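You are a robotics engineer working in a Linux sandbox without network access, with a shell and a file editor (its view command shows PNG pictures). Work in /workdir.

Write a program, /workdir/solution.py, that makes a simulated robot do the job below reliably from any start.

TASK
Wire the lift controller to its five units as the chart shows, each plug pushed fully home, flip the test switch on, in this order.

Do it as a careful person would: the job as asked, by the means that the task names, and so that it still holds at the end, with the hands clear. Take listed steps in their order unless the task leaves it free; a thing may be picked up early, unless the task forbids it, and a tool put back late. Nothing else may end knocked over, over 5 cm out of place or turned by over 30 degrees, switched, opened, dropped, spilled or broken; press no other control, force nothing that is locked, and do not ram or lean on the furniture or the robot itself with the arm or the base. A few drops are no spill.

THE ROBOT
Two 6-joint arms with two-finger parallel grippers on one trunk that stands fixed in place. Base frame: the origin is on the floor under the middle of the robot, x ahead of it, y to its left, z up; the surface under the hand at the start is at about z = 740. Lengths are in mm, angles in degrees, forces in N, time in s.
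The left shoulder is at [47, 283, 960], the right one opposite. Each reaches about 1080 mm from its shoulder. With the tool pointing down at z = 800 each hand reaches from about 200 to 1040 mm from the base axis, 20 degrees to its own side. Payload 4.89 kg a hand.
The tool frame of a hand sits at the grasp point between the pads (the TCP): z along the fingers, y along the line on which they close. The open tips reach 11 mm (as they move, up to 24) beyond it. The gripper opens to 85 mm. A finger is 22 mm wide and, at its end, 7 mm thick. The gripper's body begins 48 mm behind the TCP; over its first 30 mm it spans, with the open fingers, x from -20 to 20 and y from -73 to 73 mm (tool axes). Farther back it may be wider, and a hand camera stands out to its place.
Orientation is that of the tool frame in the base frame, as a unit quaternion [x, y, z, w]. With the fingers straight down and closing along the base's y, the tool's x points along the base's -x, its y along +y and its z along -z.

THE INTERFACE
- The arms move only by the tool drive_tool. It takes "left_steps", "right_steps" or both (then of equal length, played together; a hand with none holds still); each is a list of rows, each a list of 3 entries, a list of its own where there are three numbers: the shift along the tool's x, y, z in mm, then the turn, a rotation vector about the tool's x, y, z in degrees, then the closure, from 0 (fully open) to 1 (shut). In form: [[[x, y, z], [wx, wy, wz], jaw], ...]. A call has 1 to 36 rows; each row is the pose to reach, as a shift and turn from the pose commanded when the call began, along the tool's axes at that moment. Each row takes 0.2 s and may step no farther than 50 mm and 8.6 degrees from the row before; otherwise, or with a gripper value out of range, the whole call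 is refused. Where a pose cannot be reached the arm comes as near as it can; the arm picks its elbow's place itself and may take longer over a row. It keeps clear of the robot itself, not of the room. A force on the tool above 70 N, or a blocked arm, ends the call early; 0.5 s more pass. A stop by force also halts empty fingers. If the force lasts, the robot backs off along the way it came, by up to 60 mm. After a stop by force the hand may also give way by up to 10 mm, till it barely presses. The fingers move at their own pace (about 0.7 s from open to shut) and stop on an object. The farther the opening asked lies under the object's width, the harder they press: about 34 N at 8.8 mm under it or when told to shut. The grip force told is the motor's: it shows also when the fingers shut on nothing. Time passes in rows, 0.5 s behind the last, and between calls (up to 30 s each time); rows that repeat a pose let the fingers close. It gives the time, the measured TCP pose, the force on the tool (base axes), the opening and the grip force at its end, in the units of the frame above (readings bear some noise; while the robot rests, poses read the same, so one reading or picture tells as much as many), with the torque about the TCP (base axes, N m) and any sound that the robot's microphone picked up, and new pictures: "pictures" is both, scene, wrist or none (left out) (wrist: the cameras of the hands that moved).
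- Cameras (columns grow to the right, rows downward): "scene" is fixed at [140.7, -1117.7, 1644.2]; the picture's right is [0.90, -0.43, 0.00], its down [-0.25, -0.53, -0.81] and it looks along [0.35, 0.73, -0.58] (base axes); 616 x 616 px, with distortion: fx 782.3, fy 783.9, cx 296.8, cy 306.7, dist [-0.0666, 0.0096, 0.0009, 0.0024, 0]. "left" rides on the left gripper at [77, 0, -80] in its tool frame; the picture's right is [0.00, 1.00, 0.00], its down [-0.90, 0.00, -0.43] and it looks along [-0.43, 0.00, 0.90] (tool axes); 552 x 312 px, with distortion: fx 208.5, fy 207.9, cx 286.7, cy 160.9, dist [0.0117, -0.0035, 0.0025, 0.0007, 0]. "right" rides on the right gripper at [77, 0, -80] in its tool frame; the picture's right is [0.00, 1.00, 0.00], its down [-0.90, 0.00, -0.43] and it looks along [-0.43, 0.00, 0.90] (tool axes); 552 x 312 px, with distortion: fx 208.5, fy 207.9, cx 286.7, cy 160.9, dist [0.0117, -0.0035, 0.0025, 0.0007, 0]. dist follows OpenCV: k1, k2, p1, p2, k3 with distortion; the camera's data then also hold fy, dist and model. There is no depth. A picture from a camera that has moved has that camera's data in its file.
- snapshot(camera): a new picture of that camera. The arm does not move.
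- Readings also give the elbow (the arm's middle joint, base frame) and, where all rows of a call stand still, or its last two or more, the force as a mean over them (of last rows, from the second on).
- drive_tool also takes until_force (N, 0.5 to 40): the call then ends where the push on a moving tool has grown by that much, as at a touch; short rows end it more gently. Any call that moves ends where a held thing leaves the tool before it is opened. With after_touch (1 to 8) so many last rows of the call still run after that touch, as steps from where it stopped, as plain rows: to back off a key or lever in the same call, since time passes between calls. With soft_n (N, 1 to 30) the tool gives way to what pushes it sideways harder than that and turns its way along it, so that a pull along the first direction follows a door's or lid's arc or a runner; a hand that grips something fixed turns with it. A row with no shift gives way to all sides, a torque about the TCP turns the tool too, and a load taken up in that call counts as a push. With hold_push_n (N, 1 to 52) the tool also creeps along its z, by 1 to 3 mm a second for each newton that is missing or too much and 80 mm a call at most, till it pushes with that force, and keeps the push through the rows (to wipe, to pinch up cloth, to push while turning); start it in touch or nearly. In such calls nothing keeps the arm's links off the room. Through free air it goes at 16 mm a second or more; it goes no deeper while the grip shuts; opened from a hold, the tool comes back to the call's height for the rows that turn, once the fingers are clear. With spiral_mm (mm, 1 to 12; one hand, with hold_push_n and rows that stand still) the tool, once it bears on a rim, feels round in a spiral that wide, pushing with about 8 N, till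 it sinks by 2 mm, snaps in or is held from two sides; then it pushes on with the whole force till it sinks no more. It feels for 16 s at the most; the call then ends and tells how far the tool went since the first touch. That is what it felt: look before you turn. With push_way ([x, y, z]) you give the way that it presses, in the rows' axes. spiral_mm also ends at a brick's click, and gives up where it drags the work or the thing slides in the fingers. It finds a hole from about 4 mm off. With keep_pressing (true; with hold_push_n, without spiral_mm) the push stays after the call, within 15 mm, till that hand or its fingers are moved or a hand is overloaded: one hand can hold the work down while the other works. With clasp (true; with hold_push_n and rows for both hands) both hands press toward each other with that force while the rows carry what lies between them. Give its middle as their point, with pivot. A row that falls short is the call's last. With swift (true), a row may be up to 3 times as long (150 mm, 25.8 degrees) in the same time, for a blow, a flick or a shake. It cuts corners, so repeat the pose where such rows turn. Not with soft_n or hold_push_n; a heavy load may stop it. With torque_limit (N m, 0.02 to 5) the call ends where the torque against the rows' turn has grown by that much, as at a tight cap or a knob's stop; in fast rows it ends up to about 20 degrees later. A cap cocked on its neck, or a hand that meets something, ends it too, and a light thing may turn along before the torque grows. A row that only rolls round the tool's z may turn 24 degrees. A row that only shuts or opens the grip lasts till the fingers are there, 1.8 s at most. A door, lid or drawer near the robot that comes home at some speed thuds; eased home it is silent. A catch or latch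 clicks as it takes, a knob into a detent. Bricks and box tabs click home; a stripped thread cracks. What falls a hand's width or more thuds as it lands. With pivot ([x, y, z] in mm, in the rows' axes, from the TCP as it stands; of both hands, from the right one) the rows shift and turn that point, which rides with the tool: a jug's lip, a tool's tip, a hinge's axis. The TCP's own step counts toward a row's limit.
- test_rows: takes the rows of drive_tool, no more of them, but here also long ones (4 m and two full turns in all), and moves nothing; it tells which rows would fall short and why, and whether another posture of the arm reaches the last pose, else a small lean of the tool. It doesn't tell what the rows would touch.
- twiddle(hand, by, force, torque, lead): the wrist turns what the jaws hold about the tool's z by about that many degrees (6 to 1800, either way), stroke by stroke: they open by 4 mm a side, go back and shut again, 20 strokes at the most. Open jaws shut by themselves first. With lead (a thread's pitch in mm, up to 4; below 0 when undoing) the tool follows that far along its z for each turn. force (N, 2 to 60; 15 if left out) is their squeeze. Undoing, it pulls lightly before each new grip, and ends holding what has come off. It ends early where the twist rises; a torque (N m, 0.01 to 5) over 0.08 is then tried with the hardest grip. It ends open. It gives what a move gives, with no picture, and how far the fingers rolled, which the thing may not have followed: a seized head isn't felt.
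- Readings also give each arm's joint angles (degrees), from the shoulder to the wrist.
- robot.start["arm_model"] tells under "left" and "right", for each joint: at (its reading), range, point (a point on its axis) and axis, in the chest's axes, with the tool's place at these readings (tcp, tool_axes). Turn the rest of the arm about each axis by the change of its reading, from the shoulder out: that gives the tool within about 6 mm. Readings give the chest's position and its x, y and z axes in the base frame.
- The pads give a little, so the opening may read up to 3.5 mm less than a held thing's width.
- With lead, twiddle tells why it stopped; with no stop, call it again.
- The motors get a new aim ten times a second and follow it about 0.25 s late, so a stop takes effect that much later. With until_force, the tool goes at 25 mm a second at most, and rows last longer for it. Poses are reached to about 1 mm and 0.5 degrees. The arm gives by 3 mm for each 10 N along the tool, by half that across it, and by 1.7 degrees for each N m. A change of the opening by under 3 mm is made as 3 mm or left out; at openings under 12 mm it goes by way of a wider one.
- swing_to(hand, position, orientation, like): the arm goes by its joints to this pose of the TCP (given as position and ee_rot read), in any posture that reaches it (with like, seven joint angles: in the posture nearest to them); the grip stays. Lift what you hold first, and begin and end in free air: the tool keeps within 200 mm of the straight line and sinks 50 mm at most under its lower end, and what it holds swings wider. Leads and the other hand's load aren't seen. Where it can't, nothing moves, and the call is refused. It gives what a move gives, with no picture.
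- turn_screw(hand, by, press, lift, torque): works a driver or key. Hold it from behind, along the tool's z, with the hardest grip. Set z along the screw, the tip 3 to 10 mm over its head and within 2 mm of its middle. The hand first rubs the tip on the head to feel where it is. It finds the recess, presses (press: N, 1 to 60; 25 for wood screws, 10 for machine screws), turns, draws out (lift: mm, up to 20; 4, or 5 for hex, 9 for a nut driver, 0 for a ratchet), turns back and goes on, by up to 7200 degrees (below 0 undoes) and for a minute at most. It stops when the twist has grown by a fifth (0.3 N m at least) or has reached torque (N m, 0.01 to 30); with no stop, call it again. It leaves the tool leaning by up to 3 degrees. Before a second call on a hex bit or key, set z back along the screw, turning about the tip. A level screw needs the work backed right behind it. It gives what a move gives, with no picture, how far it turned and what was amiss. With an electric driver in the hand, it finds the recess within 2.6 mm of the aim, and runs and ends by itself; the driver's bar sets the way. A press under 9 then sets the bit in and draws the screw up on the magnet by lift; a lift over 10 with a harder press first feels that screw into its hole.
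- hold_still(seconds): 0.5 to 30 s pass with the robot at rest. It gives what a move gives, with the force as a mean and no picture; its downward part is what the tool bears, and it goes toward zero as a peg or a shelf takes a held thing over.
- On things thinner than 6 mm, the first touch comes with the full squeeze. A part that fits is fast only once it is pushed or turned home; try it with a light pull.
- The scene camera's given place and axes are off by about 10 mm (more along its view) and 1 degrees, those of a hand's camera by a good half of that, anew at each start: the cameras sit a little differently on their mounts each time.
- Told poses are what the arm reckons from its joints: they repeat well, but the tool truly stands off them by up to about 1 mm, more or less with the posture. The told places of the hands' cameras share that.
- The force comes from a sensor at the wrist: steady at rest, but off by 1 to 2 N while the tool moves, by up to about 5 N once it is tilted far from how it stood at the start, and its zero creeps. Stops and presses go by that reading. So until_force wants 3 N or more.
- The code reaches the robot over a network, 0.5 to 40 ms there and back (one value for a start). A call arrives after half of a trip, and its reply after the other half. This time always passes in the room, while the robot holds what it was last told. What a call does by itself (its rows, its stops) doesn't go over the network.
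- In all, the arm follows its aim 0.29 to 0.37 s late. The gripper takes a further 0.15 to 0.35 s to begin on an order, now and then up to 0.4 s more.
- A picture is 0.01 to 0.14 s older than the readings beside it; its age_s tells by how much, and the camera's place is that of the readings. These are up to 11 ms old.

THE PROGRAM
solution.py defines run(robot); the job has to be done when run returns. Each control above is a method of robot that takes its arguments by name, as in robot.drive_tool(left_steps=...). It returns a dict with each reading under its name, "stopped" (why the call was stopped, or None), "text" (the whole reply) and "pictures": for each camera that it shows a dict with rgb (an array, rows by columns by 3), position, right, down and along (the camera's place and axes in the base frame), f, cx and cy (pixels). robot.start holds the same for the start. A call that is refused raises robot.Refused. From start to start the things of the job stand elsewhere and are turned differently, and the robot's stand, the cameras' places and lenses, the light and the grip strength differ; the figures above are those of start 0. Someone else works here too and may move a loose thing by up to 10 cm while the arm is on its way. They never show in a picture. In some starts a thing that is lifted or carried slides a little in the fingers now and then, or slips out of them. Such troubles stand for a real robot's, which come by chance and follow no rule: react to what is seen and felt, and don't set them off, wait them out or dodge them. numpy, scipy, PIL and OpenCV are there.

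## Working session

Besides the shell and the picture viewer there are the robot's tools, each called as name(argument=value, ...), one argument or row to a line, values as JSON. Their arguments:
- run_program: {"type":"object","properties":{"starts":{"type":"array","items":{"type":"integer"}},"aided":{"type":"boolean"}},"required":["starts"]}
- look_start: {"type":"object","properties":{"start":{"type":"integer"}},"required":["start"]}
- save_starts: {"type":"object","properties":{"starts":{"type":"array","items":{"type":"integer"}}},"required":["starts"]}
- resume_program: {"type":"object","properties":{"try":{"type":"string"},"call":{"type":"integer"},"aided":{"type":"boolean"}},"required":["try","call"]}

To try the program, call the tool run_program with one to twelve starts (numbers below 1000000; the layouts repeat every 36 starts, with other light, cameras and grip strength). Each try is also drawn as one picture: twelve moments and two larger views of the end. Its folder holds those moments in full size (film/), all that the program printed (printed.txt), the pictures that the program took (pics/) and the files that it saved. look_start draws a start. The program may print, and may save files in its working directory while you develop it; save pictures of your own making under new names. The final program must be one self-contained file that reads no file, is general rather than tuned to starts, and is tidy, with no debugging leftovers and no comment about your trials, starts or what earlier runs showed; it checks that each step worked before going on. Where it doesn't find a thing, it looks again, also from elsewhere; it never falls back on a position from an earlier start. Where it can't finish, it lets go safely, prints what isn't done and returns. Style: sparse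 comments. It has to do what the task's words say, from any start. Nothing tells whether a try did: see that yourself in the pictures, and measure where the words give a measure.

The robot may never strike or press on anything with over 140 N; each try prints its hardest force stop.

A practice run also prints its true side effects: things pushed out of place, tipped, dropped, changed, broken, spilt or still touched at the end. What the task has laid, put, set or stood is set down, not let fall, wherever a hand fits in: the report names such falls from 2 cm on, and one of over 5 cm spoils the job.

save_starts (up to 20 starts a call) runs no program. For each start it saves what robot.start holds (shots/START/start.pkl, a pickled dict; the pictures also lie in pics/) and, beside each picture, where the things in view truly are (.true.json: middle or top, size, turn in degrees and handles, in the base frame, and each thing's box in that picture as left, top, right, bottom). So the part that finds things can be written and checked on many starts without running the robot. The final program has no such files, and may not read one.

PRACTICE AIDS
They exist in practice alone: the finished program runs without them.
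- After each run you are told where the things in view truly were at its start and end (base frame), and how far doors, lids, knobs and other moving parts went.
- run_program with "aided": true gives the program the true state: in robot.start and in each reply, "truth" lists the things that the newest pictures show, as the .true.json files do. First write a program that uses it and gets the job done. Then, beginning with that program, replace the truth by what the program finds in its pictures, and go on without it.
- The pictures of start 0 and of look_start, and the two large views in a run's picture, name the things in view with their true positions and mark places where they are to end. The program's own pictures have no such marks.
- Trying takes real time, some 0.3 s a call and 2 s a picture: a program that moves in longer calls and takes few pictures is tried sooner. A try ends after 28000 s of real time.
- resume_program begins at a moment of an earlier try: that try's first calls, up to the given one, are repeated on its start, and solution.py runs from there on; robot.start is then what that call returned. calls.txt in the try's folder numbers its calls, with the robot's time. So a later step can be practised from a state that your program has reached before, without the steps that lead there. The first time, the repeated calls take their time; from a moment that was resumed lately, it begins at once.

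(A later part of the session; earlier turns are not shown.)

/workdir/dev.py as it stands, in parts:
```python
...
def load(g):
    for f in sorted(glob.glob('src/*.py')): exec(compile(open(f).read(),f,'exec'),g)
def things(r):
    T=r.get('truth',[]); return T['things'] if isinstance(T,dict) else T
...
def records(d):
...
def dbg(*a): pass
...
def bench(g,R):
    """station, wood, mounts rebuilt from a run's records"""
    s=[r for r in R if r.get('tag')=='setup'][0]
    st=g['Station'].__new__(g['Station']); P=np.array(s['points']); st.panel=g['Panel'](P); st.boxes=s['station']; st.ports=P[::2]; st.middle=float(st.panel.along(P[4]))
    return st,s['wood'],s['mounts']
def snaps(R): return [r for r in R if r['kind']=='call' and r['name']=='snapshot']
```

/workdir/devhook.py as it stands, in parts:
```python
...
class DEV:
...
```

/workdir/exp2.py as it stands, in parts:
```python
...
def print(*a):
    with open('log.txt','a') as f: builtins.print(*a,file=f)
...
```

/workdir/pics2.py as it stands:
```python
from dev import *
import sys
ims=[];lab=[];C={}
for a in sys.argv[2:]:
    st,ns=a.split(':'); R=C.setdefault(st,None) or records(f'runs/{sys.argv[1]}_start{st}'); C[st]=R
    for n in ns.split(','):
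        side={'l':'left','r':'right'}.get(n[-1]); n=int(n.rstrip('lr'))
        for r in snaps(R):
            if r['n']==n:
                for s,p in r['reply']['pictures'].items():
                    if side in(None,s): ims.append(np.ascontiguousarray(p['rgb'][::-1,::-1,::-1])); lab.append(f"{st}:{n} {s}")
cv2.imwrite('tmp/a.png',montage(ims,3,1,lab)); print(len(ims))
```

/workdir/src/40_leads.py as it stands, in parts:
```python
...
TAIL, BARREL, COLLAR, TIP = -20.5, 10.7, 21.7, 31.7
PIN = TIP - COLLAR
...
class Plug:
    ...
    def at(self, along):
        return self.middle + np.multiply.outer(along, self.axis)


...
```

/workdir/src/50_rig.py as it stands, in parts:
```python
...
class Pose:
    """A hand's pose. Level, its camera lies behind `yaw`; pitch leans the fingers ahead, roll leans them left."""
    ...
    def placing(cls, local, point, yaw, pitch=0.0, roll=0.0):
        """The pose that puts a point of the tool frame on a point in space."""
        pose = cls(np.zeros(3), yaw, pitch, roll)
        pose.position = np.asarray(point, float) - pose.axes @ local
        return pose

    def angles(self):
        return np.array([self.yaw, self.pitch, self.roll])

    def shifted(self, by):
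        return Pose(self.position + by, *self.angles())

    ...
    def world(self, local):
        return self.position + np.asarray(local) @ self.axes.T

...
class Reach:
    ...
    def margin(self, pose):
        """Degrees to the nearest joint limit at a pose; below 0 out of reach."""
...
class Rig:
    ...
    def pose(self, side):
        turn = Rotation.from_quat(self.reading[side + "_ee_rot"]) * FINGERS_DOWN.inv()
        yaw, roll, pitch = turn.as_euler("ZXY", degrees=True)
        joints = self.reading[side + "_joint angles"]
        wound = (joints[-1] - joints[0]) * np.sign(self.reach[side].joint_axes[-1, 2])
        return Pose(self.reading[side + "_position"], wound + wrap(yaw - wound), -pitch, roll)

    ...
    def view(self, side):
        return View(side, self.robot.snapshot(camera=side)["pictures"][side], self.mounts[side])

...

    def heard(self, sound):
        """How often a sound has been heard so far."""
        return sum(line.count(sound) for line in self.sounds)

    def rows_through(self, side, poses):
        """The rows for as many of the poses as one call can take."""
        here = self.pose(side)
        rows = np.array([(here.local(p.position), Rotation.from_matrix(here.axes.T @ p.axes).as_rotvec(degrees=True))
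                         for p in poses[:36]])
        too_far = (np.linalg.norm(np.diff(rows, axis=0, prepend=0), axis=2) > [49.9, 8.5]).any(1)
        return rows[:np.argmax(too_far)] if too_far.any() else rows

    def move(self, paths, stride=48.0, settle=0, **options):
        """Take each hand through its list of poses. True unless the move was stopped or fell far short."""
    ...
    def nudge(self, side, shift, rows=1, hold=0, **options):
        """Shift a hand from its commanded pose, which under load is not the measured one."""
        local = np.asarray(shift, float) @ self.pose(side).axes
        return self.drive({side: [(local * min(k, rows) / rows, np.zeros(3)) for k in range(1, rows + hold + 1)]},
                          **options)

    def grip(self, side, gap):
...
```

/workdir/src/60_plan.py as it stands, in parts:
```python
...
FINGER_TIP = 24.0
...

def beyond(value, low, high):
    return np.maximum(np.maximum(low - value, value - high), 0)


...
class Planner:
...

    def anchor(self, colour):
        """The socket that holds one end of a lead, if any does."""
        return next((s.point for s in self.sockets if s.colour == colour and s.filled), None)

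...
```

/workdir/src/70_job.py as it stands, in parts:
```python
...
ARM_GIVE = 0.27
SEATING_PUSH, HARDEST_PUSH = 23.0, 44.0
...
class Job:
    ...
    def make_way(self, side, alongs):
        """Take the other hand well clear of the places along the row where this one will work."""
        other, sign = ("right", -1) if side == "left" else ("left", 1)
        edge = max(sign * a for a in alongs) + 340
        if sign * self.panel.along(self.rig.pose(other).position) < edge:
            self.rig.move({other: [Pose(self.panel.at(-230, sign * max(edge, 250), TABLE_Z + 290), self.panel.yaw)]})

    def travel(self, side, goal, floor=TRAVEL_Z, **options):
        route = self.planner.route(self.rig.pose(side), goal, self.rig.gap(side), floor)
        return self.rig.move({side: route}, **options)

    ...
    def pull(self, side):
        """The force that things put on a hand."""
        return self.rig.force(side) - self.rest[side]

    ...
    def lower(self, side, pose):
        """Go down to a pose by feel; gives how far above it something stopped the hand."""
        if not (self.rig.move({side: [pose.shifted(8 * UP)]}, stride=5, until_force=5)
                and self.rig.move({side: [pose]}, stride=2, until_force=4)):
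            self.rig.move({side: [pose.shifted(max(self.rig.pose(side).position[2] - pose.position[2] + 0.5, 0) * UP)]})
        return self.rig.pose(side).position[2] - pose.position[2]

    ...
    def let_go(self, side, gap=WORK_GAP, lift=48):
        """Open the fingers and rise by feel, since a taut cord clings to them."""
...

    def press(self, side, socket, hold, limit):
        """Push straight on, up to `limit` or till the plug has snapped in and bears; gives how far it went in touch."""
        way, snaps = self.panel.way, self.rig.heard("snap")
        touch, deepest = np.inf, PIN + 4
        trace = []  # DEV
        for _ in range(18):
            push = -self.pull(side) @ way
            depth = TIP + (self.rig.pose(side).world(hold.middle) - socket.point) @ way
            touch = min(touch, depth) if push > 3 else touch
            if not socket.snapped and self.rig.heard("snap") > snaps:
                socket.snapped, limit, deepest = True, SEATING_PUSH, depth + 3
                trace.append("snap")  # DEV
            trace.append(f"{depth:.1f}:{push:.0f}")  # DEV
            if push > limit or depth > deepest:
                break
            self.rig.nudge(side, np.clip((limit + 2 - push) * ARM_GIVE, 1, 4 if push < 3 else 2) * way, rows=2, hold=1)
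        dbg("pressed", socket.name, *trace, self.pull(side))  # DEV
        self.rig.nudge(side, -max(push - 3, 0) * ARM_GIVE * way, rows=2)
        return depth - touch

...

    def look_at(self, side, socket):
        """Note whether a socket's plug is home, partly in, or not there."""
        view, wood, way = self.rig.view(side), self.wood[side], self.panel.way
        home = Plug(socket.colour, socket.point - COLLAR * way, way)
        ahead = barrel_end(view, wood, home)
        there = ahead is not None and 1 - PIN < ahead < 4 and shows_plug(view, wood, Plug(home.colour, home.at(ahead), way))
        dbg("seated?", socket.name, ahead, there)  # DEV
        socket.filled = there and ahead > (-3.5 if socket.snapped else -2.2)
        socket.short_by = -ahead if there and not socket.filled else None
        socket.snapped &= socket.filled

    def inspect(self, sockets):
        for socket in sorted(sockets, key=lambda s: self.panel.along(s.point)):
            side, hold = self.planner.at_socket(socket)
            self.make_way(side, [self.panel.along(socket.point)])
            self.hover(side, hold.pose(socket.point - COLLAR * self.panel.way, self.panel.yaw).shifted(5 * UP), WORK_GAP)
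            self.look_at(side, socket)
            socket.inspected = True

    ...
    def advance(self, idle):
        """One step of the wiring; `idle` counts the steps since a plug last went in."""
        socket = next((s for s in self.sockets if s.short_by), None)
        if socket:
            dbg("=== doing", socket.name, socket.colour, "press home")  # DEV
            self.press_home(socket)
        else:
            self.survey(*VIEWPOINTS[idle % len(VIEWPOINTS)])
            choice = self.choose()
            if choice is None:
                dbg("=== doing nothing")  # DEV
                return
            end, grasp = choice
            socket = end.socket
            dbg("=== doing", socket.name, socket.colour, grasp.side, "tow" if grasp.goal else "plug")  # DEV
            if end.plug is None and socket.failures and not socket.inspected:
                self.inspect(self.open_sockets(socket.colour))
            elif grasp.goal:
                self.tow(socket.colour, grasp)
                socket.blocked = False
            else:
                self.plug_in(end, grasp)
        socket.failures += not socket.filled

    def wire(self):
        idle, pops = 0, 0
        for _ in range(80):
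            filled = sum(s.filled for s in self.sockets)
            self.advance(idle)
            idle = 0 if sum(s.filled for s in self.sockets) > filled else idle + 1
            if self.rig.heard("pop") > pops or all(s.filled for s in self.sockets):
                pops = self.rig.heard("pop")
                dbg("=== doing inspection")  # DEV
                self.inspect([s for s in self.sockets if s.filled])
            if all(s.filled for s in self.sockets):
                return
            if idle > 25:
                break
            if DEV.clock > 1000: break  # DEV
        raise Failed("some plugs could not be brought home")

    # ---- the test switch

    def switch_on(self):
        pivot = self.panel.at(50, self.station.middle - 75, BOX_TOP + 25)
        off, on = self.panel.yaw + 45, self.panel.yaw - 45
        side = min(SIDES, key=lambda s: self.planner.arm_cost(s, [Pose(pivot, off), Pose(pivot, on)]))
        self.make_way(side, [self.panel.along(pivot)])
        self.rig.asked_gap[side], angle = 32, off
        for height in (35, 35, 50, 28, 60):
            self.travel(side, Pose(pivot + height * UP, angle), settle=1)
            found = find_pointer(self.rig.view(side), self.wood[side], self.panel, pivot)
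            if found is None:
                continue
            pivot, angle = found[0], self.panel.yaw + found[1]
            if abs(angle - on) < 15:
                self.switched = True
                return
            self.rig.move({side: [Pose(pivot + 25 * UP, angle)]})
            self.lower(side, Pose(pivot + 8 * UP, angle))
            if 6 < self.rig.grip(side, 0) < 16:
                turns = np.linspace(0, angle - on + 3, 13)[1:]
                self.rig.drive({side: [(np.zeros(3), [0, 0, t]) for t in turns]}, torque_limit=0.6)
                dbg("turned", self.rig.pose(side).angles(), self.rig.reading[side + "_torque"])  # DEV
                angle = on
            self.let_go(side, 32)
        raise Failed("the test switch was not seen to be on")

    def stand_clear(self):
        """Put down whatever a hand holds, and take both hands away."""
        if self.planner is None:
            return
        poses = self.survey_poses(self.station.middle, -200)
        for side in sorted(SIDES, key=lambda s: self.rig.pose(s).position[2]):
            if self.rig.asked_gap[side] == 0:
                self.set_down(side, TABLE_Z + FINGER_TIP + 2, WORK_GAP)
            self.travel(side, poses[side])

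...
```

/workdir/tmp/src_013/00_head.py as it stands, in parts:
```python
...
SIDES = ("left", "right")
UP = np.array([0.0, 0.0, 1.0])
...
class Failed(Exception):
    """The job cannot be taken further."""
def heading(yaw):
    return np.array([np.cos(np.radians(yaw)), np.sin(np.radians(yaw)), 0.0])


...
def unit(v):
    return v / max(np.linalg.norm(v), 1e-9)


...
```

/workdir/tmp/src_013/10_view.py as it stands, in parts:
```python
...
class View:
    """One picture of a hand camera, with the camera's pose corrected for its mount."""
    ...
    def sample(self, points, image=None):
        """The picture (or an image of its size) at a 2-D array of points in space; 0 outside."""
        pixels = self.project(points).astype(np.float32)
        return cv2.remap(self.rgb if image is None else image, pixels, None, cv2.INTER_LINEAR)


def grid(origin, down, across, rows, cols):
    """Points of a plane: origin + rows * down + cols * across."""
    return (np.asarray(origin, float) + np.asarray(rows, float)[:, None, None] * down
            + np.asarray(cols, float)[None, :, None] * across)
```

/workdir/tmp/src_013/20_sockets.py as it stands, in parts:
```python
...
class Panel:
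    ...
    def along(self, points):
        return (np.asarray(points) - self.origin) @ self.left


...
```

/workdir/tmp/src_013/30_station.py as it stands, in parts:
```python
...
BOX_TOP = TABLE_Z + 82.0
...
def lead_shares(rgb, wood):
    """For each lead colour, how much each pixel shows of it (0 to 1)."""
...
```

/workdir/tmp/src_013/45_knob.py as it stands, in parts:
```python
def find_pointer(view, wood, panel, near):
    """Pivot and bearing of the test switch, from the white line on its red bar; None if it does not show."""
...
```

```bash
cd /workdir && cat > edit.py <<'EOF'
def sub(path, old, new):
    s=open(path).read()
    assert s.count(old)==1, (path, s.count(old), old[:70])
    open(path,'w').write(s.replace(old,new))
def between(path, a, b, new):
    s=open(path).read()
    assert s.count(a)==1 and (b is None or s.count(b)>=1), (path,a,b)
    i=s.index(a); j=len(s) if b is None else s.index(b,i+1)
    open(path,'w').write(s[:i]+new+s[j:])
J='src/70_job.py'; P='src/60_plan.py'; RG='src/50_rig.py'; L='src/40_leads.py'
EOF
python3 - <<'EOF'
from edit import *
between(RG,'    def heard(self','    def rows_through','''    def heard(self, sound):
        """Whether a sound has been heard since it was last asked for."""
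        before, self.sounds = self.sounds, [line.replace(sound, "") for line in self.sounds]
        return before != self.sounds

''')
between(J,'    def press(self','    def look_at','''    def pin_depth(self, side, socket, hold):
        return TIP + (self.rig.pose(side).world(hold.middle) - socket.point) @ self.panel.way

    def press(self, side, socket, hold, limit):
        """Push straight on, up to `limit` or till the plug has snapped in and bears; gives how far it went in touch."""
        way, touch, deepest = self.panel.way, np.inf, PIN + 4
        trace = []  # DEV
        for _ in range(18):
            push, depth = -self.pull(side) @ way, self.pin_depth(side, socket, hold)
            touch = min(touch, depth) if push > 3 else touch
            if self.rig.heard("snap"):
                socket.snapped, limit, deepest = True, SEATING_PUSH, depth + 3
                trace.append("snap")  # DEV
            trace.append(f"{depth:.1f}:{push:.0f}")  # DEV
            if push > limit or depth > deepest:
                break
            self.rig.nudge(side, np.clip((limit + 2 - push) * ARM_GIVE, 1, 4 if push < 3 else 2) * way, rows=2, hold=1)
        dbg("pressed", socket.name, *trace, self.pull(side))  # DEV
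        self.rig.nudge(side, -max(push - 3, 0) * ARM_GIVE * way, rows=2)
        return depth - touch

    def push_in(self, side, socket, hold):
        """Push a held plug home, feeling for the hole if its pin meets the face."""
        way = self.panel.way
        front = hold.pose(socket.point - (TIP + 3) * way, self.panel.yaw)
        self.rig.move({side: [front.shifted(-8 * way + 6 * UP), front]}, stride=12, settle=1, until_force=7)
        if self.press(side, socket, hold, 15) < 0.6 and not socket.snapped:
            face = self.pin_depth(side, socket, hold)
            self.rig.move({side: [front]}, settle=1)
            self.rig.nudge(side, np.zeros(3), hold=2, hold_push_n=14, spiral_mm=6,
                           push_way=[float(v) for v in way @ self.rig.pose(side).axes])
            dbg("! spiral", face, self.rig.pose(side).position - front.position)  # DEV
            if self.pin_depth(side, socket, hold) < face + 1.5:
                self.rig.nudge(side, -7 * way, rows=2)
                return
        if not socket.snapped:
            self.press(side, socket, hold, HARDEST_PUSH)

''')
between(J,'    def wire(self','    # ---- the test switch','''    def wire(self):
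        idle = 0
        for _ in range(80):
            filled = sum(s.filled for s in self.sockets)
            self.advance(idle)
            idle = 0 if sum(s.filled for s in self.sockets) > filled else idle + 1
            if self.rig.heard("pop") or all(s.filled for s in self.sockets):
                dbg("=== doing inspection")  # DEV
                self.inspect([s for s in self.sockets if s.filled])
            if all(s.filled for s in self.sockets):
                return
            if idle > 25:
                break
            if DEV.clock > 1500: break  # DEV
        raise Failed("some plugs could not be brought home")

''')
sub(J,'''        socket = next((s for s in self.sockets if s.short_by), None)
''','''        self.rig.heard("snap")
        socket = next((s for s in self.sockets if s.short_by), None)
''')
EOF
cat > t22.py <<'EOF'
from dev import *
import sys,re
load(globals())
for d in sorted(glob.glob(f'runs/{sys.argv[1]}*')):
    R=records(d); st,wood,mounts=bench(globals(),R); S=snaps(R)
    ns=[int(re.match(r'\[(\d+)',l)[1]) for l in open(d+'/log.txt') if 'pointer' in l]
    nominal=st.panel.at(50,st.middle-75,BOX_TOP+25)
    for n in ns:
        r=[r for r in S if r['n']==n][0]; side,pic=list(r['reply']['pictures'].items())[0]
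        v=View(side,pic,mounts[side]); sw=[t for t in things(r['reply']) if t['name']=='test switch']
        f=find_pointer(v,wood[side],st.panel,nominal)
        print(d[-8:],n,side,'nominal err',(nominal-sw[0]['pivot'])[:2] if sw else None,f and ((f[0]-nominal)[:2],f[1]), sw and {k:v for k,v in sw[0].items() if k in('angle','moved','travel','value','state','turned')})
print(sw)
EOF
python3 t22.py 013
```

```text
3_start0 237 right nominal err [-0.64 -0.07] (array([ 0.5, -1.5]), 48.0) {}
3_start0 245 right nominal err [-0.64 -0.07] (array([0., 0.]), -42.0) {}
3_start1 280 right nominal err [-0.25  0.09] (array([-1.,  1.]), 42.0) {}
3_start1 288 right nominal err [-0.25  0.09] (array([-8.01, -4.49]), -30.0) {}
3_start1 295 right nominal err [-0.25  0.09] (array([-8.51, -7.49]), -24.0) {}
3_start1 302 right nominal err [-0.25  0.09] (array([-9.51, -6.99]), -24.0) {}
3_start1 309 right nominal err [-0.25  0.09] (array([-8.01, -8.99]), -21.0) {}
_start11 308 left nominal err [-1.02  0.08] (array([ 0.5, -2. ]), 48.0) {}
3_start2 272 right nominal err [-0.03 -0.4 ] (array([0., 1.]), 42.0) {}
3_start2 280 right nominal err [-0.03 -0.4 ] (array([-7.5 , -4.49]), -33.0) {}
_start24 371 right nominal err [-0.28  0.13] (array([-1.,  1.]), 42.0) {}
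_start24 379 right nominal err [-0.28  0.13] (array([0.5, 0.5]), -48.0) {}
3_start3 269 right nominal err [0.4  0.41] (array([-0.5,  1. ]), 42.0) {}
3_start3 277 right nominal err [0.4  0.41] (array([-1.5,  1. ]), -42.0) {}
_start31 294 right nominal err [-0.33 -0.53] (array([ 1. , -0.5]), 48.0) {}
_start31 302 right nominal err [-0.33 -0.53] (array([0.5, 1.5]), -48.0) {}
3_start4 229 right nominal err [-0.31 -0.45] (array([ 0.5, -0.5]), 48.0) {}
3_start4 237 right nominal err [-0.31 -0.45] (array([-8.02, -5.48]), -33.0) {}
3_start5 278 right nominal err [-0.55 -0.39] (array([ 0.5, -0. ]), 48.0) {}
3_start5 286 right nominal err [-0.55 -0.39] (array([-7.51, -5.99]), -30.0) {}
3_start5 293 right nominal err [-0.55 -0.39] (array([-7.52, -8.49]), -24.0) {}
3_start5 300 right nominal err [-0.55 -0.39] (array([-7.52, -8.49]), -24.0) {}
3_start5 307 right nominal err [-0.55 -0.39] None {}
3_start6 239 right nominal err [-0.71 -0.62] (array([1., 0.]), 45.0) {}
3_start6 247 right nominal err [-0.71 -0.62] (array([1. , 0.5]), -48.0) {}
3_start7 258 right nominal err [-0.62 -1.07] (array([ 0.5, -0.5]), 48.0) {}
3_start7 266 right nominal err [-0.62 -1.07] (array([1. , 0.5]), -48.0) {}
3_start8 220 right nominal err [-0.03 -0.54] (array([ 1. , -0.5]), 48.0) {}
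3_start8 228 right nominal err [-0.03 -0.54] (array([-6.99, -5.51]), -30.0) {}
3_start8 235 right nominal err [-0.03 -0.54] (array([-7.99, -8.01]), -24.0) {}
3_start8 242 right nominal err [-0.03 -0.54] (array([-8.49, -8.01]), -24.0) {}
3_start8 249 right nominal err [-0.03 -0.54] (array([ 2.5, -0.5]), -45.0) {}
[{'name': 'test switch', 'centre': [815.0, -76.0, 833.0], 'handles': [[815.0, -75.0, 840.0]], 'moves': 'turns', 'axis': [0.0, 0.0, -1.0], 'pivot': [815.0, -75.0, 822.0], 'now': 90.0, 'shut_open': [0.0, 90.0]}]
```

```bash
cd /workdir && cat > src/45_knob.py <<'EOF'
def find_pointer(view, wood, panel, pivot):
    """Bearing of the test switch, from the white line on its red bar; None if that does not show."""
    red = lead_shares(view.rgb, wood)["red"]
    best = (0.45, None)
    for angle, shift in itertools.product(np.arange(-75, 76, 3) + panel.yaw, np.arange(-2, 2.1, 0.5)):
        bar = (pivot + shift * heading(angle + 90), heading(angle), heading(angle + 90))
        left, line, right = view.sample(grid(*bar, np.arange(7, 18), (3.5, 0, -3.5)), red).mean(0)
        back = view.sample(grid(*bar, np.arange(-16, 0, 2), (-2.5, 0, 2.5)), red).mean()
        score = min(left, right, back) - line - abs(shift) / 30
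        if score > best[0]:
            best = (score, float(angle))
    dbg("pointer", best)  # DEV
    return best[1]


EOF
sed -i 's/f and ((f\[0\]-nominal)\[:2\],f\[1\]), sw and .*/f, sw and 45-sw[0]["now"])/; s/^print(sw)//; s/^load(globals())/load(globals()); dbg=lambda *a: print("  ",np.round(a[1][0],2),end=" ")/' t22.py && python3 t22.py 013 | cut -c1-120; python3 t22.py 01[0-2] | cut -c1-120
```

```text
   0.99 3_start0 237 right nominal err [-0.64 -0.07] 42.00989164338417 45.0
   0.93 3_start0 245 right nominal err [-0.64 -0.07] -41.99010835661583 -45.0
   0.99 3_start1 280 right nominal err [-0.25  0.09] 47.90965972920913 45.0
   0.94 3_start1 288 right nominal err [-0.25  0.09] -42.09034027079087 -45.0
   0.55 3_start1 295 right nominal err [-0.25  0.09] -45.09034027079087 -45.0
   0.45 3_start1 302 right nominal err [-0.25  0.09] None -45.0
   0.45 3_start1 309 right nominal err [-0.25  0.09] None -44.7
   0.46 _start11 308 left nominal err [-1.02  0.08] 47.953357152333574 45.0
   1.0 3_start2 272 right nominal err [-0.03 -0.4 ] 44.94055463156084 45.0
   0.92 3_start2 280 right nominal err [-0.03 -0.4 ] -42.05944536843916 -45.0
   1.0 _start24 371 right nominal err [-0.28  0.13] 47.92883456737339 45.0
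   0.97 _start24 379 right nominal err [-0.28  0.13] -45.07116543262661 -45.0
   0.99 3_start3 269 right nominal err [0.4  0.41] 47.92295810573743 45.0
   0.95 3_start3 277 right nominal err [0.4  0.41] -42.07704189426257 -45.0
   1.0 _start31 294 right nominal err [-0.33 -0.53] 42.02092894263325 45.0
   1.0 _start31 302 right nominal err [-0.33 -0.53] -41.97907105736675 -45.0
   1.0 3_start4 229 right nominal err [-0.31 -0.45] 41.837159824779356 45.0
   0.82 3_start4 237 right nominal err [-0.31 -0.45] -42.162840175220644 -45.0
   1.0 3_start5 278 right nominal err [-0.55 -0.39] 44.89551016025388 45.0
   0.87 3_start5 286 right nominal err [-0.55 -0.39] -45.10448983974612 -45.0
   0.8 3_start5 293 right nominal err [-0.55 -0.39] -45.10448983974612 -44.599999999999994
   0.56 3_start5 300 right nominal err [-0.55 -0.39] -39.10448983974612 -44.599999999999994
   0.71 3_start5 307 right nominal err [-0.55 -0.39] -45.10448983974612 -44.8
   0.97 3_start6 239 right nominal err [-0.71 -0.62] 42.016780043727636 45.0
   0.94 3_start6 247 right nominal err [-0.71 -0.62] -41.983219956272364 -45.0
   1.0 3_start7 258 right nominal err [-0.62 -1.07] 44.86053127707706 45.0
   0.9 3_start7 266 right nominal err [-0.62 -1.07] -42.13946872292294 -45.0
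   0.98 3_start8 220 right nominal err [-0.03 -0.54] 45.066021877260575 45.0
   0.9 3_start8 228 right nominal err [-0.03 -0.54] -47.933978122739425 -45.0
   0.73 3_start8 235 right nominal err [-0.03 -0.54] -44.933978122739425 -44.900000000000006
   0.48 3_start8 242 right nominal err [-0.03 -0.54] -44.933978122739425 -45.0
   0.67 3_start8 249 right nominal err [-0.03 -0.54] -44.933978122739425 -45.0Traceback (most recent call last):
  File "/workdir/t22.py", line 5, in <module>
    R=records(d); st,wood,mounts=bench(globals(),R); S=snaps(R)
                                 ~~~~~^^^^^^^^^^^^^
  File "/workdir/dev.py", line 42, in bench
    s=[r for r in R if r.get('tag')=='setup'][0]
      ~~~~~~~~~~~~~~~~~~~~~~~~~~~~~~~~~~~~~~~^^^
IndexError: list index out of range
```

```bash
cd /workdir && python3 pics2.py 013 1:280,288,295,302,309 11:308
```

```text
6
```

View /workdir/tmp/a.png

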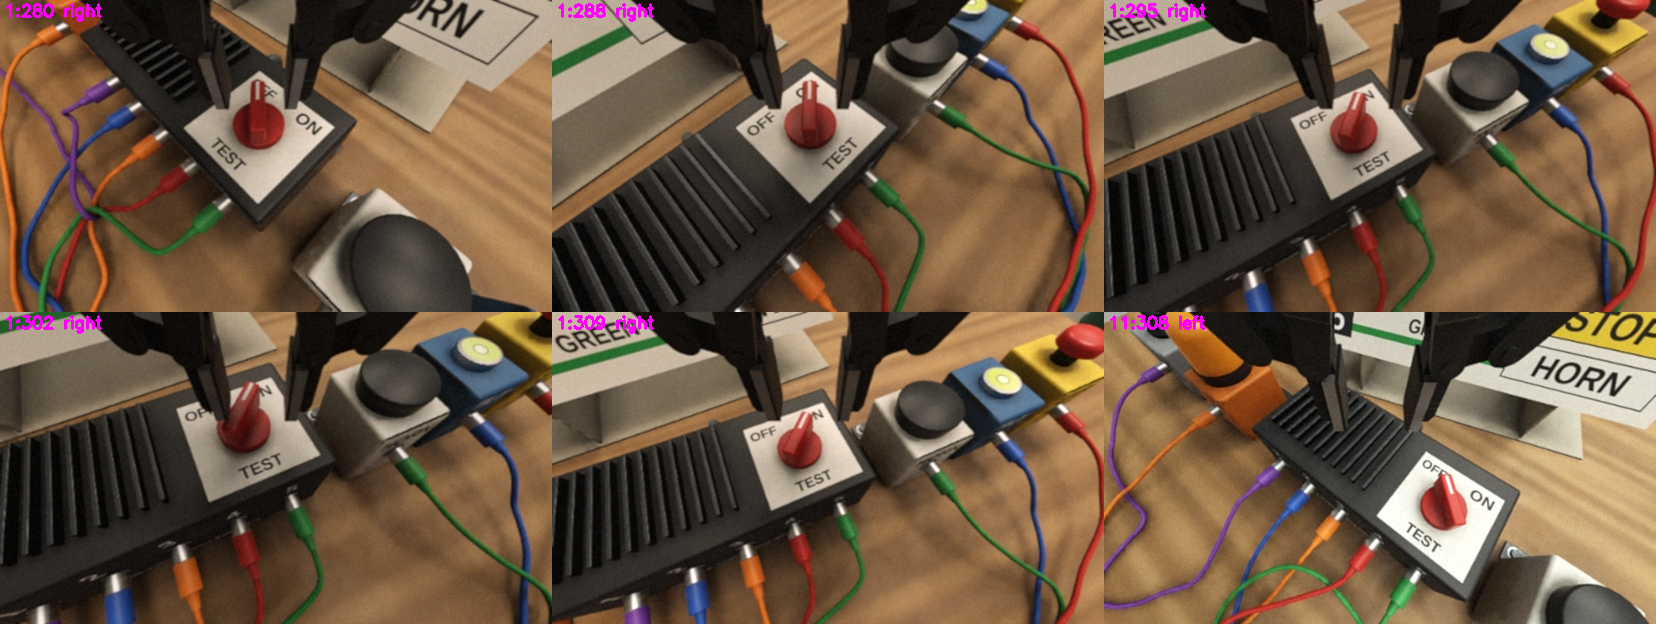

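```bash
cd /workdir && python3 - <<'EOF'
from edit import *
sub('src/45_knob.py','best = (0.45, None)','best = (0.35, None)')
between(J,'    def switch_on(self','    def stand_clear','''    def switch_on(self):
        pivot = self.panel.at(50, self.station.middle - 75, BOX_TOP + 25)
        off, on = self.panel.yaw + 45, self.panel.yaw - 45
        side, pitch = self.planner.at_switch(pivot, (off, self.panel.yaw, on))
        self.make_way(side, [self.panel.along(pivot)])
        self.rig.asked_gap[side], angle = 32, off
        for height in (27, 27, 40, 22, 27, 50):
            self.travel(side, on_knob(pivot, angle, pitch).shifted(height * UP), settle=1)
            seen = find_pointer(self.rig.view(side), self.wood[side], self.panel, pivot)
            if seen is None:
                continue
            self.switched = abs(seen - on) < 12
            if self.switched:
                return
            angle = off if abs(seen - off) < 12 else seen
            self.rig.move({side: [on_knob(pivot, angle, pitch).shifted(20 * UP)]})
            if self.lower(side, on_knob(pivot, angle, pitch)) < 5 and 6 < self.rig.grip(side, 0) < 16:
                turn = [on_knob(pivot, yaw, pitch) for yaw in np.linspace(angle, on - 3, 15)[1:]]
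                self.rig.move({side: turn}, settle=1, torque_limit=0.6)
                dbg("turned", self.rig.pose(side).angles(), self.rig.reading[side + "_torque"])  # DEV
                angle = on
            self.let_go(side, 32)
        raise Failed("the test switch was not seen to be on")

''')
sub(P,'''def beyond(value''','''def on_knob(pivot, yaw, pitch):
    """The pose with the fingers round the bar of the test switch, whose top is at `pivot`."""
    lowest = 8 * np.cos(np.radians(pitch)) + 11 * np.sin(np.radians(pitch))
    return Pose.placing([0, 0, FINGER_TIP - 8], pivot + (lowest - 16) * UP, yaw, pitch)


def beyond(value''')
sub(P,'''    def anchor(self, colour):''','''    def at_switch(self, pivot, yaws):
        """The hand, and the least pitch, that turn the test switch with room to spare in the joints."""
        def ease(option):
            side, pitch = option
            poses = [on_knob(pivot, yaw, pitch).shifted(lift * UP) for yaw in yaws for lift in (0, 60)]
            return min(20, *(self.rig.reach[side].margin(p) for p in poses)) - pitch / 5
        return max(itertools.product(SIDES[::-1], (0, 12, 24, 35)), key=ease)

    def anchor(self, colour):''')
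EOF
cat t20.py; grep -n "" runs/013_start6/log.txt | sed -n '/option/p' | head -24 | cut -c1-150
```

```text
from dev import *
load(globals())
import os
seen=set()
for d in sorted(glob.glob('shots/*'),key=lambda d:int(d.split('/')[1])):
    S=pickle.load(open(d+'/start.pkl','rb')); T=[t for f in glob.glob(d+'/**/*.true.json',recursive=True) for t in (lambda j:j['things'] if isinstance(j,dict) else j)(json.load(open(f)))]
    sw=[t for t in T if t['name']=='test switch']
    if not sw: print(d,'none'); continue
    p=np.array(sw[0]['pivot']); key=tuple(p[:2].round(-1))
    if key in seen: continue
    seen.add(key); out=''
    for s in SIDES:
        R=Reach(S,s)
        out+=f' {s}:'+' '.join('%d:%.0f'%(pitch,min(R.margin(Pose.placing([0,0,16],[p[0],p[1],842+h],y,pitch)) for y in (45,0,-48) for h in (0,60))) for pitch in (0,12,24,35))
    print(d,p,out)
26:[13 34s]   option port 4 red 3.18 left firm=True 0.05 [88.68  3.    0.  ] 28.0
28:[13 34s]   option STOP red 3.42 right firm=True -0.69 [-81.85   3.     0.  ] 28.0
30:[13 34s]   option JOYSTICK purple 3.5 left firm=True -0.22 [85.5 13.   0. ] 28.0
32:[13 34s]   option port 1 purple 3.06 right firm=True 0.28 [-94.11   3.     0.  ] 22
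34:[13 34s]   option port 2 blue 2.74 left firm=True -0.19 [91.47  3.    0.  ] 28.0
36:[13 34s]   option TILT blue 4.5 right firm=True -0.43 [-130.55    3.      0.  ] 28.0
38:[13 34s]   option port 5 green 6.67 right firm=True 0.33 [92.53  3.    0.  ] 22
40:[13 34s]   option HORN green 3.45 right firm=False 2.21 [-75.46   3.    18.  ] 22
42:[13 34s]   option BEACON orange 4.4 left firm=False 2.55 [ 81.61   3.   -18.  ] 22
44:[13 34s]   option port 3 orange 2.21 right firm=True -0.15 [-97.77   3.     0.  ] 28.0
68:[36 81s]   option port 4 red 3.18 left firm=True 0.05 [88.65  3.    0.  ] 28.0
70:[36 81s]   option STOP red 3.42 right firm=True -0.69 [-81.84   3.     0.  ] 28.0
72:[36 81s]   option JOYSTICK purple 3.5 left firm=True -0.22 [85.22 13.    0.  ] 28.0
74:[36 81s]   option port 1 purple 3.0 right firm=True 0.22 [-94.7   3.    0. ] 22
76:[36 81s]   option port 2 blue 2.75 left firm=True -0.19 [91.85  3.    0.  ] 28.0
78:[36 81s]   option TILT blue 4.5 right firm=True -0.43 [-130.06    3.      0.  ] 28.0
80:[36 81s]   option port 5 green 6.85 right firm=True 0.51 [92.67  3.    0.  ] 22
82:[36 81s]   option HORN green 3.53 right firm=False 2.29 [-75.95   3.    18.  ] 22
84:[36 81s]   option BEACON orange 3.07 None
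106:[58 133s]   option port 4 red 3.18 left firm=True 0.05 [88.4  3.   0. ] 28.0
108:[58 133s]   option STOP red 3.41 right firm=True -0.69 [-81.96   3.     0.  ] 28.0
110:[58 133s]   option JOYSTICK purple 3.5 left firm=True -0.22 [85.44 13.    0.  ] 28.0
112:[58 133s]   option port 1 purple 2.88 right firm=True 0.10 [-93.61   3.     0.  ] 22
113:[58 133s]   option TILT blue 5.1 None
```

```bash
cd /workdir && cat > t23.py <<'EOF'
from dev import *
for d in sorted(glob.glob('shots/*'),key=lambda d:int(d.split('/')[1])):
    T={}
    for f in glob.glob(d+'/**/*.true.json',recursive=True):
        for t in (lambda j:j['things'] if isinstance(j,dict) else j)(json.load(open(f))): T[(t['name'],tuple(np.round(t.get('centre',[0]),-1)))]=t
    T=list(T.values()); sw=[t for t in T if t['name']=='test switch']
    if not sw: continue
    X=sw[0]['pivot'][0]-50; Y=sw[0]['pivot'][1]+75
    pl=sorted((round(t['centre'][0]-X),round(t['centre'][1]-Y),t['name'].split()[0][:3]) for t in T if 'plug' in t['name'])
    print(d[6:],X,Y,len(pl),[p for p in pl if p[0]<-255])
EOF
python3 t23.py; python3 pics2.py 013 6:13,58,214
```

```text
0 765.0 -50.0 10 [(-286, 164, 'red'), (-265, -423, 'red'), (-264, 337, 'blu')]
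1 765.0 -50.0 10 [(-308, 248, 'red'), (-275, 329, 'blu')]
2 815.0 50.0 10 [(-285, 362, 'red'), (-284, -226, 'red')]
3 815.0 -50.0 10 [(-262, 161, 'red'), (-261, -426, 'red')]
4 765.0 0.0 10 [(-265, 272, 'blu')]
5 765.0 -50.0 10 [(-260, -250, 'red')]
6 815.0 -50.0 10 [(-307, -203, 'blu')]
7 765.0 0.0 10 []
8 765.0 0.0 10 [(-281, -391, 'blu')]
9 765.0 0.0 10 []
10 765.0 0.0 10 [(-282, -337, 'red'), (-264, 250, 'red')]
11 865.0 100.0 10 [(-277, 230, 'pur')]
12 765.0 -100.0 10 [(-263, -249, 'red')]
13 765.0 50.0 10 [(-259, -367, 'red')]
14 765.0 0.0 10 [(-284, 271, 'red'), (-268, -316, 'red')]
16 765.0 50.0 10 [(-283, -319, 'red'), (-269, 268, 'red')]
17 765.0 0.0 10 [(-280, 357, 'blu')]
18 765.0 -50.0 10 [(-274, 205, 'red')]
19 815.0 -50.0 10 [(-271, 298, 'red')]
20 765.0 0.0 10 [(-292, 273, 'red'), (-290, -314, 'red'), (-267, -387, 'blu')]
21 815.0 0.0 10 [(-276, -348, 'red')]
22 815.0 0.0 10 []
23 765.0 50.0 10 []
24 765.0 0.0 10 [(-257, -254, 'red')]
25 815.0 50.0 10 [(-281, 204, 'blu'), (-258, 116, 'red')]
26 765.0 -50.0 10 [(-284, -242, 'red')]
27 815.0 -50.0 10 [(-285, 140, 'red')]
28 815.0 100.0 10 [(-276, -403, 'red')]
29 765.0 100.0 10 [(-270, 150, 'red')]
30 765.0 0.0 10 [(-282, 242, 'red'), (-257, -345, 'red')]
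31 815.0 -50.0 10 [(-260, 150, 'red')]
32 815.0 0.0 10 [(-288, 311, 'red')]
33 765.0 -50.0 10 [(-294, 150, 'blu'), (-280, 300, 'red')]
34 765.0 0.0 10 [(-267, -231, 'red'), (-261, -350, 'blu')]
35 765.0 0.0 10 [(-272, -298, 'red'), (-264, 290, 'red')]
51 815.0 -50.0 10 [(-282, -1, 'gre')]
6
```

View /workdir/tmp/a.png

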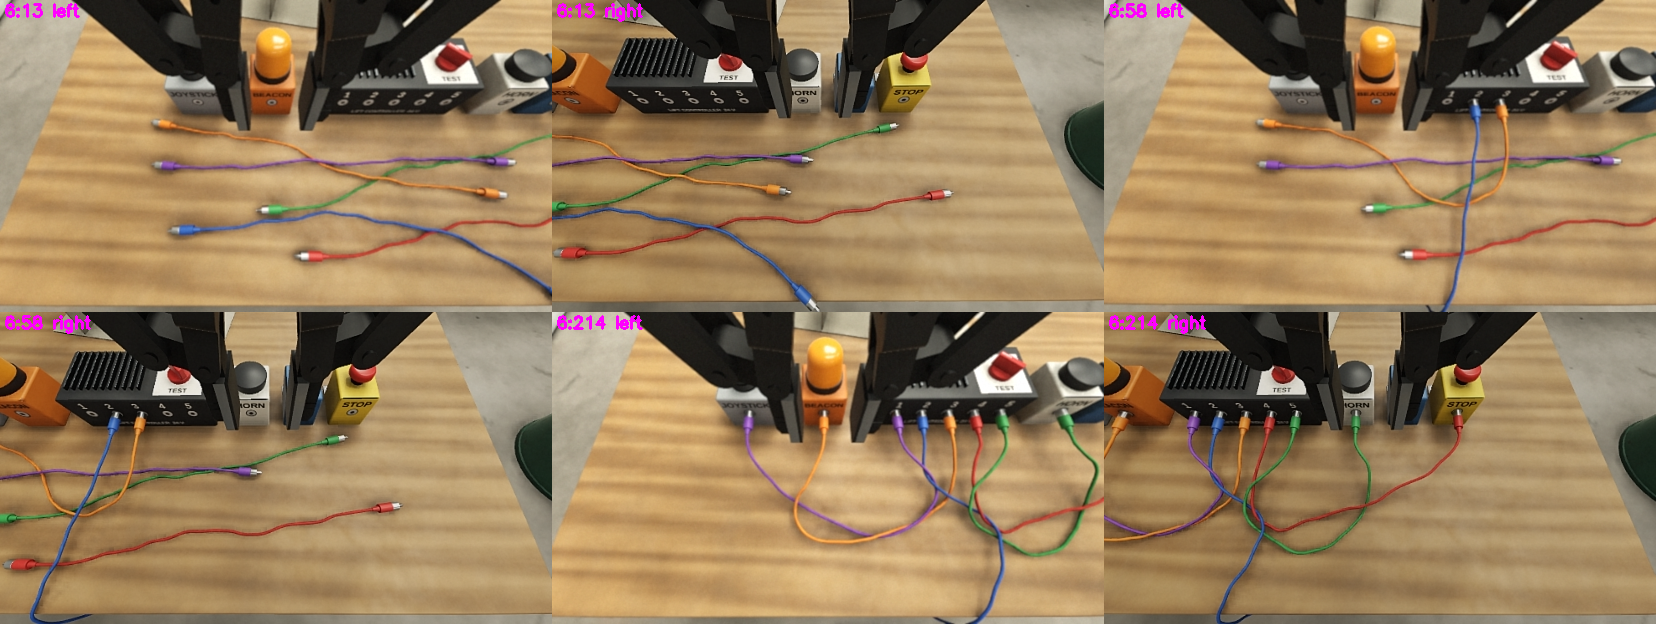

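```bash
cd /workdir && cat > t24.py <<'EOF'
from dev import *
import sys,re
load(globals())
cols='purple blue orange red green'.split()
for d in sorted(glob.glob(f'runs/{sys.argv[1]}*')):
    R=records(d); P=np.array([r for r in R if r.get('tag')=='setup'][0]['points']); X=P[:,0].mean(); Y=P[4,1]
    S=snaps(R); sv=[r for r in R if r.get('tag')=='survey']
    def plugs(n,col):
        o={}
        for r in S:
            if r['n']==n:
                for t in things(r['reply']):
                    if 'plug' in t['name'] and t['name'].startswith(col): o[tuple(np.round(np.array(t['centre'])/8))]=np.array(t['centre'])
        return list(o.values())
    for a,b in zip(sv,sv[1:]):
        for k in range(10):
            if b['filled'][k] and not a['filled'][k] and not a['filled'][k^1]:
                col=cols[k//2]; A=plugs(a['n'],col); B=[p for p in plugs(b['n'],col) if np.linalg.norm(p-P[k])>30]
                if len(A)<2: continue
                A.sort(key=lambda p:-p[1]); left=P[k][1]>P[k^1][1]; me,far=(A[0],A[-1]) if left else (A[-1],A[0])
                slack=np.linalg.norm(me-far)-np.linalg.norm(P[k]-far); o=np.array([X,Y,0])
                print(d[-7:],col[:3],'unit' if k%2 else 'port','me',(me-o)[:2].round(),'far',(far-o)[:2].round(),'slack %4.0f'%slack,'moved',(B[0]-far)[:2].round() if B else None,'pred',(max(slack,0)*unit(far-P[k]))[:2].round())
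EOF
python3 t24.py 013 | sort -k2,3 | cut -c1-140
```

```text
_start2 blu port me [-238.  198.] far [-249. -390.] slack   86 moved [  0. -25.] pred [-43. -74.]
_start5 blu port me [-207.  160.] far [-198. -428.] slack   74 moved [-1. -1.] pred [-29. -68.]
_start6 blu port me [-211.  355.] far [-306. -202.] slack  169 moved [-41. 323.] pred [-131. -106.]
_start8 blu port me [-74. 135.] far [-281. -390.] slack   45 moved [-1.  4.] pred [-24. -38.]
start11 blu port me [-209.  344.] far [-203. -215.] slack  227 moved [  2. -16.] pred [-139. -178.]
_start0 blu unit me [-239. -250.] far [-263.  337.] slack  -89 moved [   9. -139.] pred [-0.  0.]
_start1 blu unit me [-220. -256.] far [-276.  329.] slack  -86 moved [  10. -135.] pred [-0.  0.]
_start3 blu unit me [-221. -256.] far [-240.  331.] slack  -74 moved [   4. -116.] pred [-0.  0.]
_start4 blu unit me [-233. -314.] far [-266.  272.] slack  -31 moved [  5. -78.] pred [-0.  0.]
_start7 blu unit me [-177. -283.] far [-228.  300.] slack  -44 moved [ -2. -90.] pred [-0.  0.]
start24 blu unit me [-222. -344.] far [-212.  240.] slack   17 moved [  0. -21.] pred [-6. 16.]
start31 blu unit me [-207. -312.] far [-242.  273.] slack  -23 moved [  5. -59.] pred [-0.  0.]
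_start6 gre port me [-179.  217.] far [ -35. -349.] slack  320 moved [  3. -18.] pred [ -43. -314.]
_start7 gre port me [-42. -49.] far [-159. -403.] slack   20 moved [-2.  0.] pred [ -9. -17.]
start24 gre port me [-79. 104.] far [ -84. -436.] slack  182 moved [-1.  0.] pred [ -43. -176.]
_start0 gre unit me [ -34. -475.] far [-182.   91.] slack  244 moved [-2.  2.] pred [-130.  204.]
_start1 gre unit me [ -70. -264.] far [-160.  260.] slack   48 moved [-2. -1.] pred [-16.  45.]
_start2 gre unit me [-162. -271.] far [-226.  313.] slack   30 moved [  1. -14.] pred [-12.  28.]
_start3 gre unit me [-210. -328.] far [-182.  259.] slack   97 moved [ -6. -10.] pred [-36.  90.]
_start4 gre unit me [-182. -338.] far [-180.  250.] slack  106 moved [-1. -6.] pred [-40.  98.]
_start5 gre unit me [-167. -306.] far [-156.  281.] slack   85 moved [-1. -8.] pred [-26.  80.]
_start8 gre unit me [-127. -461.] far [-156.  125.] slack  229 moved [-4. -4.] pred [-100.  205.]
start11 gre unit me [ -57. -382.] far [-51. 205.] slack  182 moved [ 0. -4.] pred [-23. 180.]
start31 gre unit me [ -53. -442.] far [-94. 145.] slack  234 moved [-18. -22.] pred [-62. 225.]
_start4 ora port me [ -68. -360.] far [-31. 227.] slack  356 moved [-30. -11.] pred [-47. 348.]
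_start6 ora port me [-153. -151.] far [-23. 418.] slack  164 moved [0. 1.] pred [ -9. 163.]
start11 ora port me [-145.  -52.] far [-96. 411.] slack   42 moved [-3.  1.] pred [-10.  41.]
_start0 ora unit me [-164.  268.] far [-147. -306.] slack   31 moved [-1.  3.] pred [ -9. -30.]
_start1 ora unit me [-88. 173.] far [-132. -385.] slack  -56 moved [-13.  81.] pred [-0. -0.]
_start2 ora unit me [-129.  322.] far [-128. -265.] slack   89 moved [-2. -1.] pred [-23. -86.]
_start3 ora unit me [-106.  458.] far [-116.   11.] slack  209 moved [0. 0.] pred [-102. -179.]
_start5 ora unit me [-46. 352.] far [-142. -223.] slack  121 moved [ -2. -19.] pred [ -37. -115.]
_start7 ora unit me [-113.  256.] far [-138. -332.] slack   23 moved [ 1. 37.] pred [ -6. -22.]
_start8 ora unit me [-155.  343.] far [-196. -243.] slack   88 moved [ -1. -18.] pred [-35. -81.]
start24 ora unit me [-120.  132.] far [ -82. -310.] slack  -89 moved [-44.  38.] pred [-0. -0.]
start31 ora unit me [-178.  356.] far [-131. -230.] slack  122 moved [ 1. -8.] pred [ -34. -117.]
_start6 pur port me [ -98. -187.] far [-105.  401.] slack  258 moved [-8. 43.] pred [-82. 243.]
_start0 pur unit me [-76. 414.] far [-100. -161.] slack   58 moved [-4. -3.] pred [-11. -57.]
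_start1 pur unit me [-61. 430.] far [ -38. -155.] slack   82 moved [-1.  4.] pred [ -6. -82.]
_start2 pur unit me [-175.  220.] far [ -71. -345.] slack -120 moved [-33. 177.] pred [-0. -0.]
_start3 pur unit me [-119.  322.] far [ -63. -241.] slack  -25 moved [-26.  78.] pred [-0. -0.]
_start4 pur unit me [-153.  327.] far [ -37. -240.] slack   -9 moved [-13.  79.] pred [-0. -0.]
_start5 pur unit me [-199.  285.] far [ -93. -284.] slack  -59 moved [ -5. 112.] pred [-0. -0.]
_start7 pur unit me [-52. 305.] far [ -96. -281.] slack  -48 moved [  2. 109.] pred [-0. -0.]
_start8 pur unit me [-71. 276.] far [-106. -307.] slack  -77 moved [ -2. 135.] pred [-0. -0.]
start11 pur unit me [-276.  230.] far [ 111. -142.] slack   36 moved [-92.  -3.] pred [  8. -35.]
start24 pur unit me [-123.  388.] far [ -20. -184.] slack   50 moved [-2. 11.] pred [ -2. -50.]
start31 pur unit me [-56. 431.] far [-101. -156.] slack   76 moved [0. 8.] pred [-15. -75.]
_start0 red port me [-285.  164.] far [-264. -423.] slack  125 moved [  7. -40.] pred [ -71. -102.]
_start4 red port me [-113.  132.] far [-182. -432.] slack  139 moved [-1. -5.] pred [ -59. -126.]
_start6 red port me [-247.  157.] far [-162. -422.] slack  173 moved [-10.  50.] pred [ -68. -158.]
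_start1 red unit me [-245. -333.] far [-308.  248.] slack -111 moved [  24. -152.] pred [-0.  0.]
_start2 red unit me [-284. -226.] far [-285.  362.] slack -202 moved [  16. -259.] pred [-0.  0.]
_start3 red unit me [-261. -426.] far [-262.  161.] slack  -10 moved [  0. -58.] pred [-0.  0.]
_start5 red unit me [-260. -250.] far [-247.  338.] slack -168 moved [   3. -227.] pred [-0.  0.]
_start7 red unit me [-240. -368.] far [-211.  177.] slack  -46 moved [  5. -52.] pred [-0.  0.]
_start8 red unit me [-246. -252.] far [-208.  306.] slack -153 moved [  -9. -187.] pred [-0.  0.]
start11 red unit me [-245. -250.] far [-174.  331.] slack -142 moved [ -52. -196.] pred [-0.  0.]
start24 red unit me [-257. -254.] far [-176.  304.] slack -138 moved [ -16. -171.] pred [-0.  0.]
start31 red unit me [-120. -399.] far [-259.  152.] slack  -19 moved [ 20. -29.] pred [-0.  0.]
```

```bash
cd /workdir && cat mkexp.py; cat exp5.py | head -60; grep -n "" runs/013_start6/calls.txt | sed -n '1,3p' | cut -c1-200; grep -E " 4(7[0-9]|8[0-9])\.[0-9]" runs/013_start6/calls.txt | cut -c1-140
```

```text
import glob,sys
src=''.join(open(f).read() for f in sorted(glob.glob('src/*.py')))+'\n\n'+open('devhook.py').read()+'\n\n'+open(sys.argv[1]).read()
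compile(src,'solution.py','exec'); open('solution.py','w').write(src)
class Lite(Rig):
    def __init__(self, robot):
        self.robot=robot; self.reading=robot.start; self.mounts={s:np.zeros(6) for s in SIDES}; self.sounds=[]
        self.asked_gap={s:(0 if robot.start[s+'_grasp_force']>10 else 28) for s in SIDES}
    def pose(self, side):
        turn = Rotation.from_quat(self.reading[side + "_ee_rot"]) * FINGERS_DOWN.inv()
        yaw, roll, pitch = turn.as_euler("ZXY", degrees=True)
        return Pose(self.reading[side + "_position"], yaw, -pitch, roll)
def tp(col,pos):
    T=DEV.truth; T=T['things'] if isinstance(T,dict) else T
    c=[t for t in T if t['name']==col+' plug']
    t=min(c,key=lambda t:np.linalg.norm(np.array(t['centre'])-pos)); return t['centre'],t['tilt'],t['yaw']
def run(robot):
    robot=DEV(robot); rig=Lite(robot); side='left' if rig.asked_gap['left']==0 else 'right'
    p0=rig.pose(side).position
    for k in range(26):
        rig.nudge(side,[1.0 if k>3 else 1.5,0,0],hold=2)
        if k%2: rig.view(side)
        P=rig.pose(side)
        print(k,P.position-p0,P.angles(),rig.force(side),np.array(rig.reading[side+'_torque']),rig.gap(side),rig.sounds,tp('orange',P.position) if k%2 else '')
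        if rig.sounds or rig.force(side)[0]<-50: break
1:1 2.1 s drive_tool
2:2 2.1 s snapshot
3:3 2.1 s snapshot
278 470.5 s drive_tool
279 471.8 s drive_tool
280 473.0 s drive_tool
281 474.3 s drive_tool
282 475.3 s drive_tool
283 477.0 s drive_tool
284 479.8 s drive_tool
285 479.8 s snapshot
286 481.6 s drive_tool
287 481.7 s snapshot
288 481.7 s snapshot
289 484.3 s drive_tool
290 486.7 s drive_tool
291 486.7 s snapshot
292 489.0 s drive_tool
```

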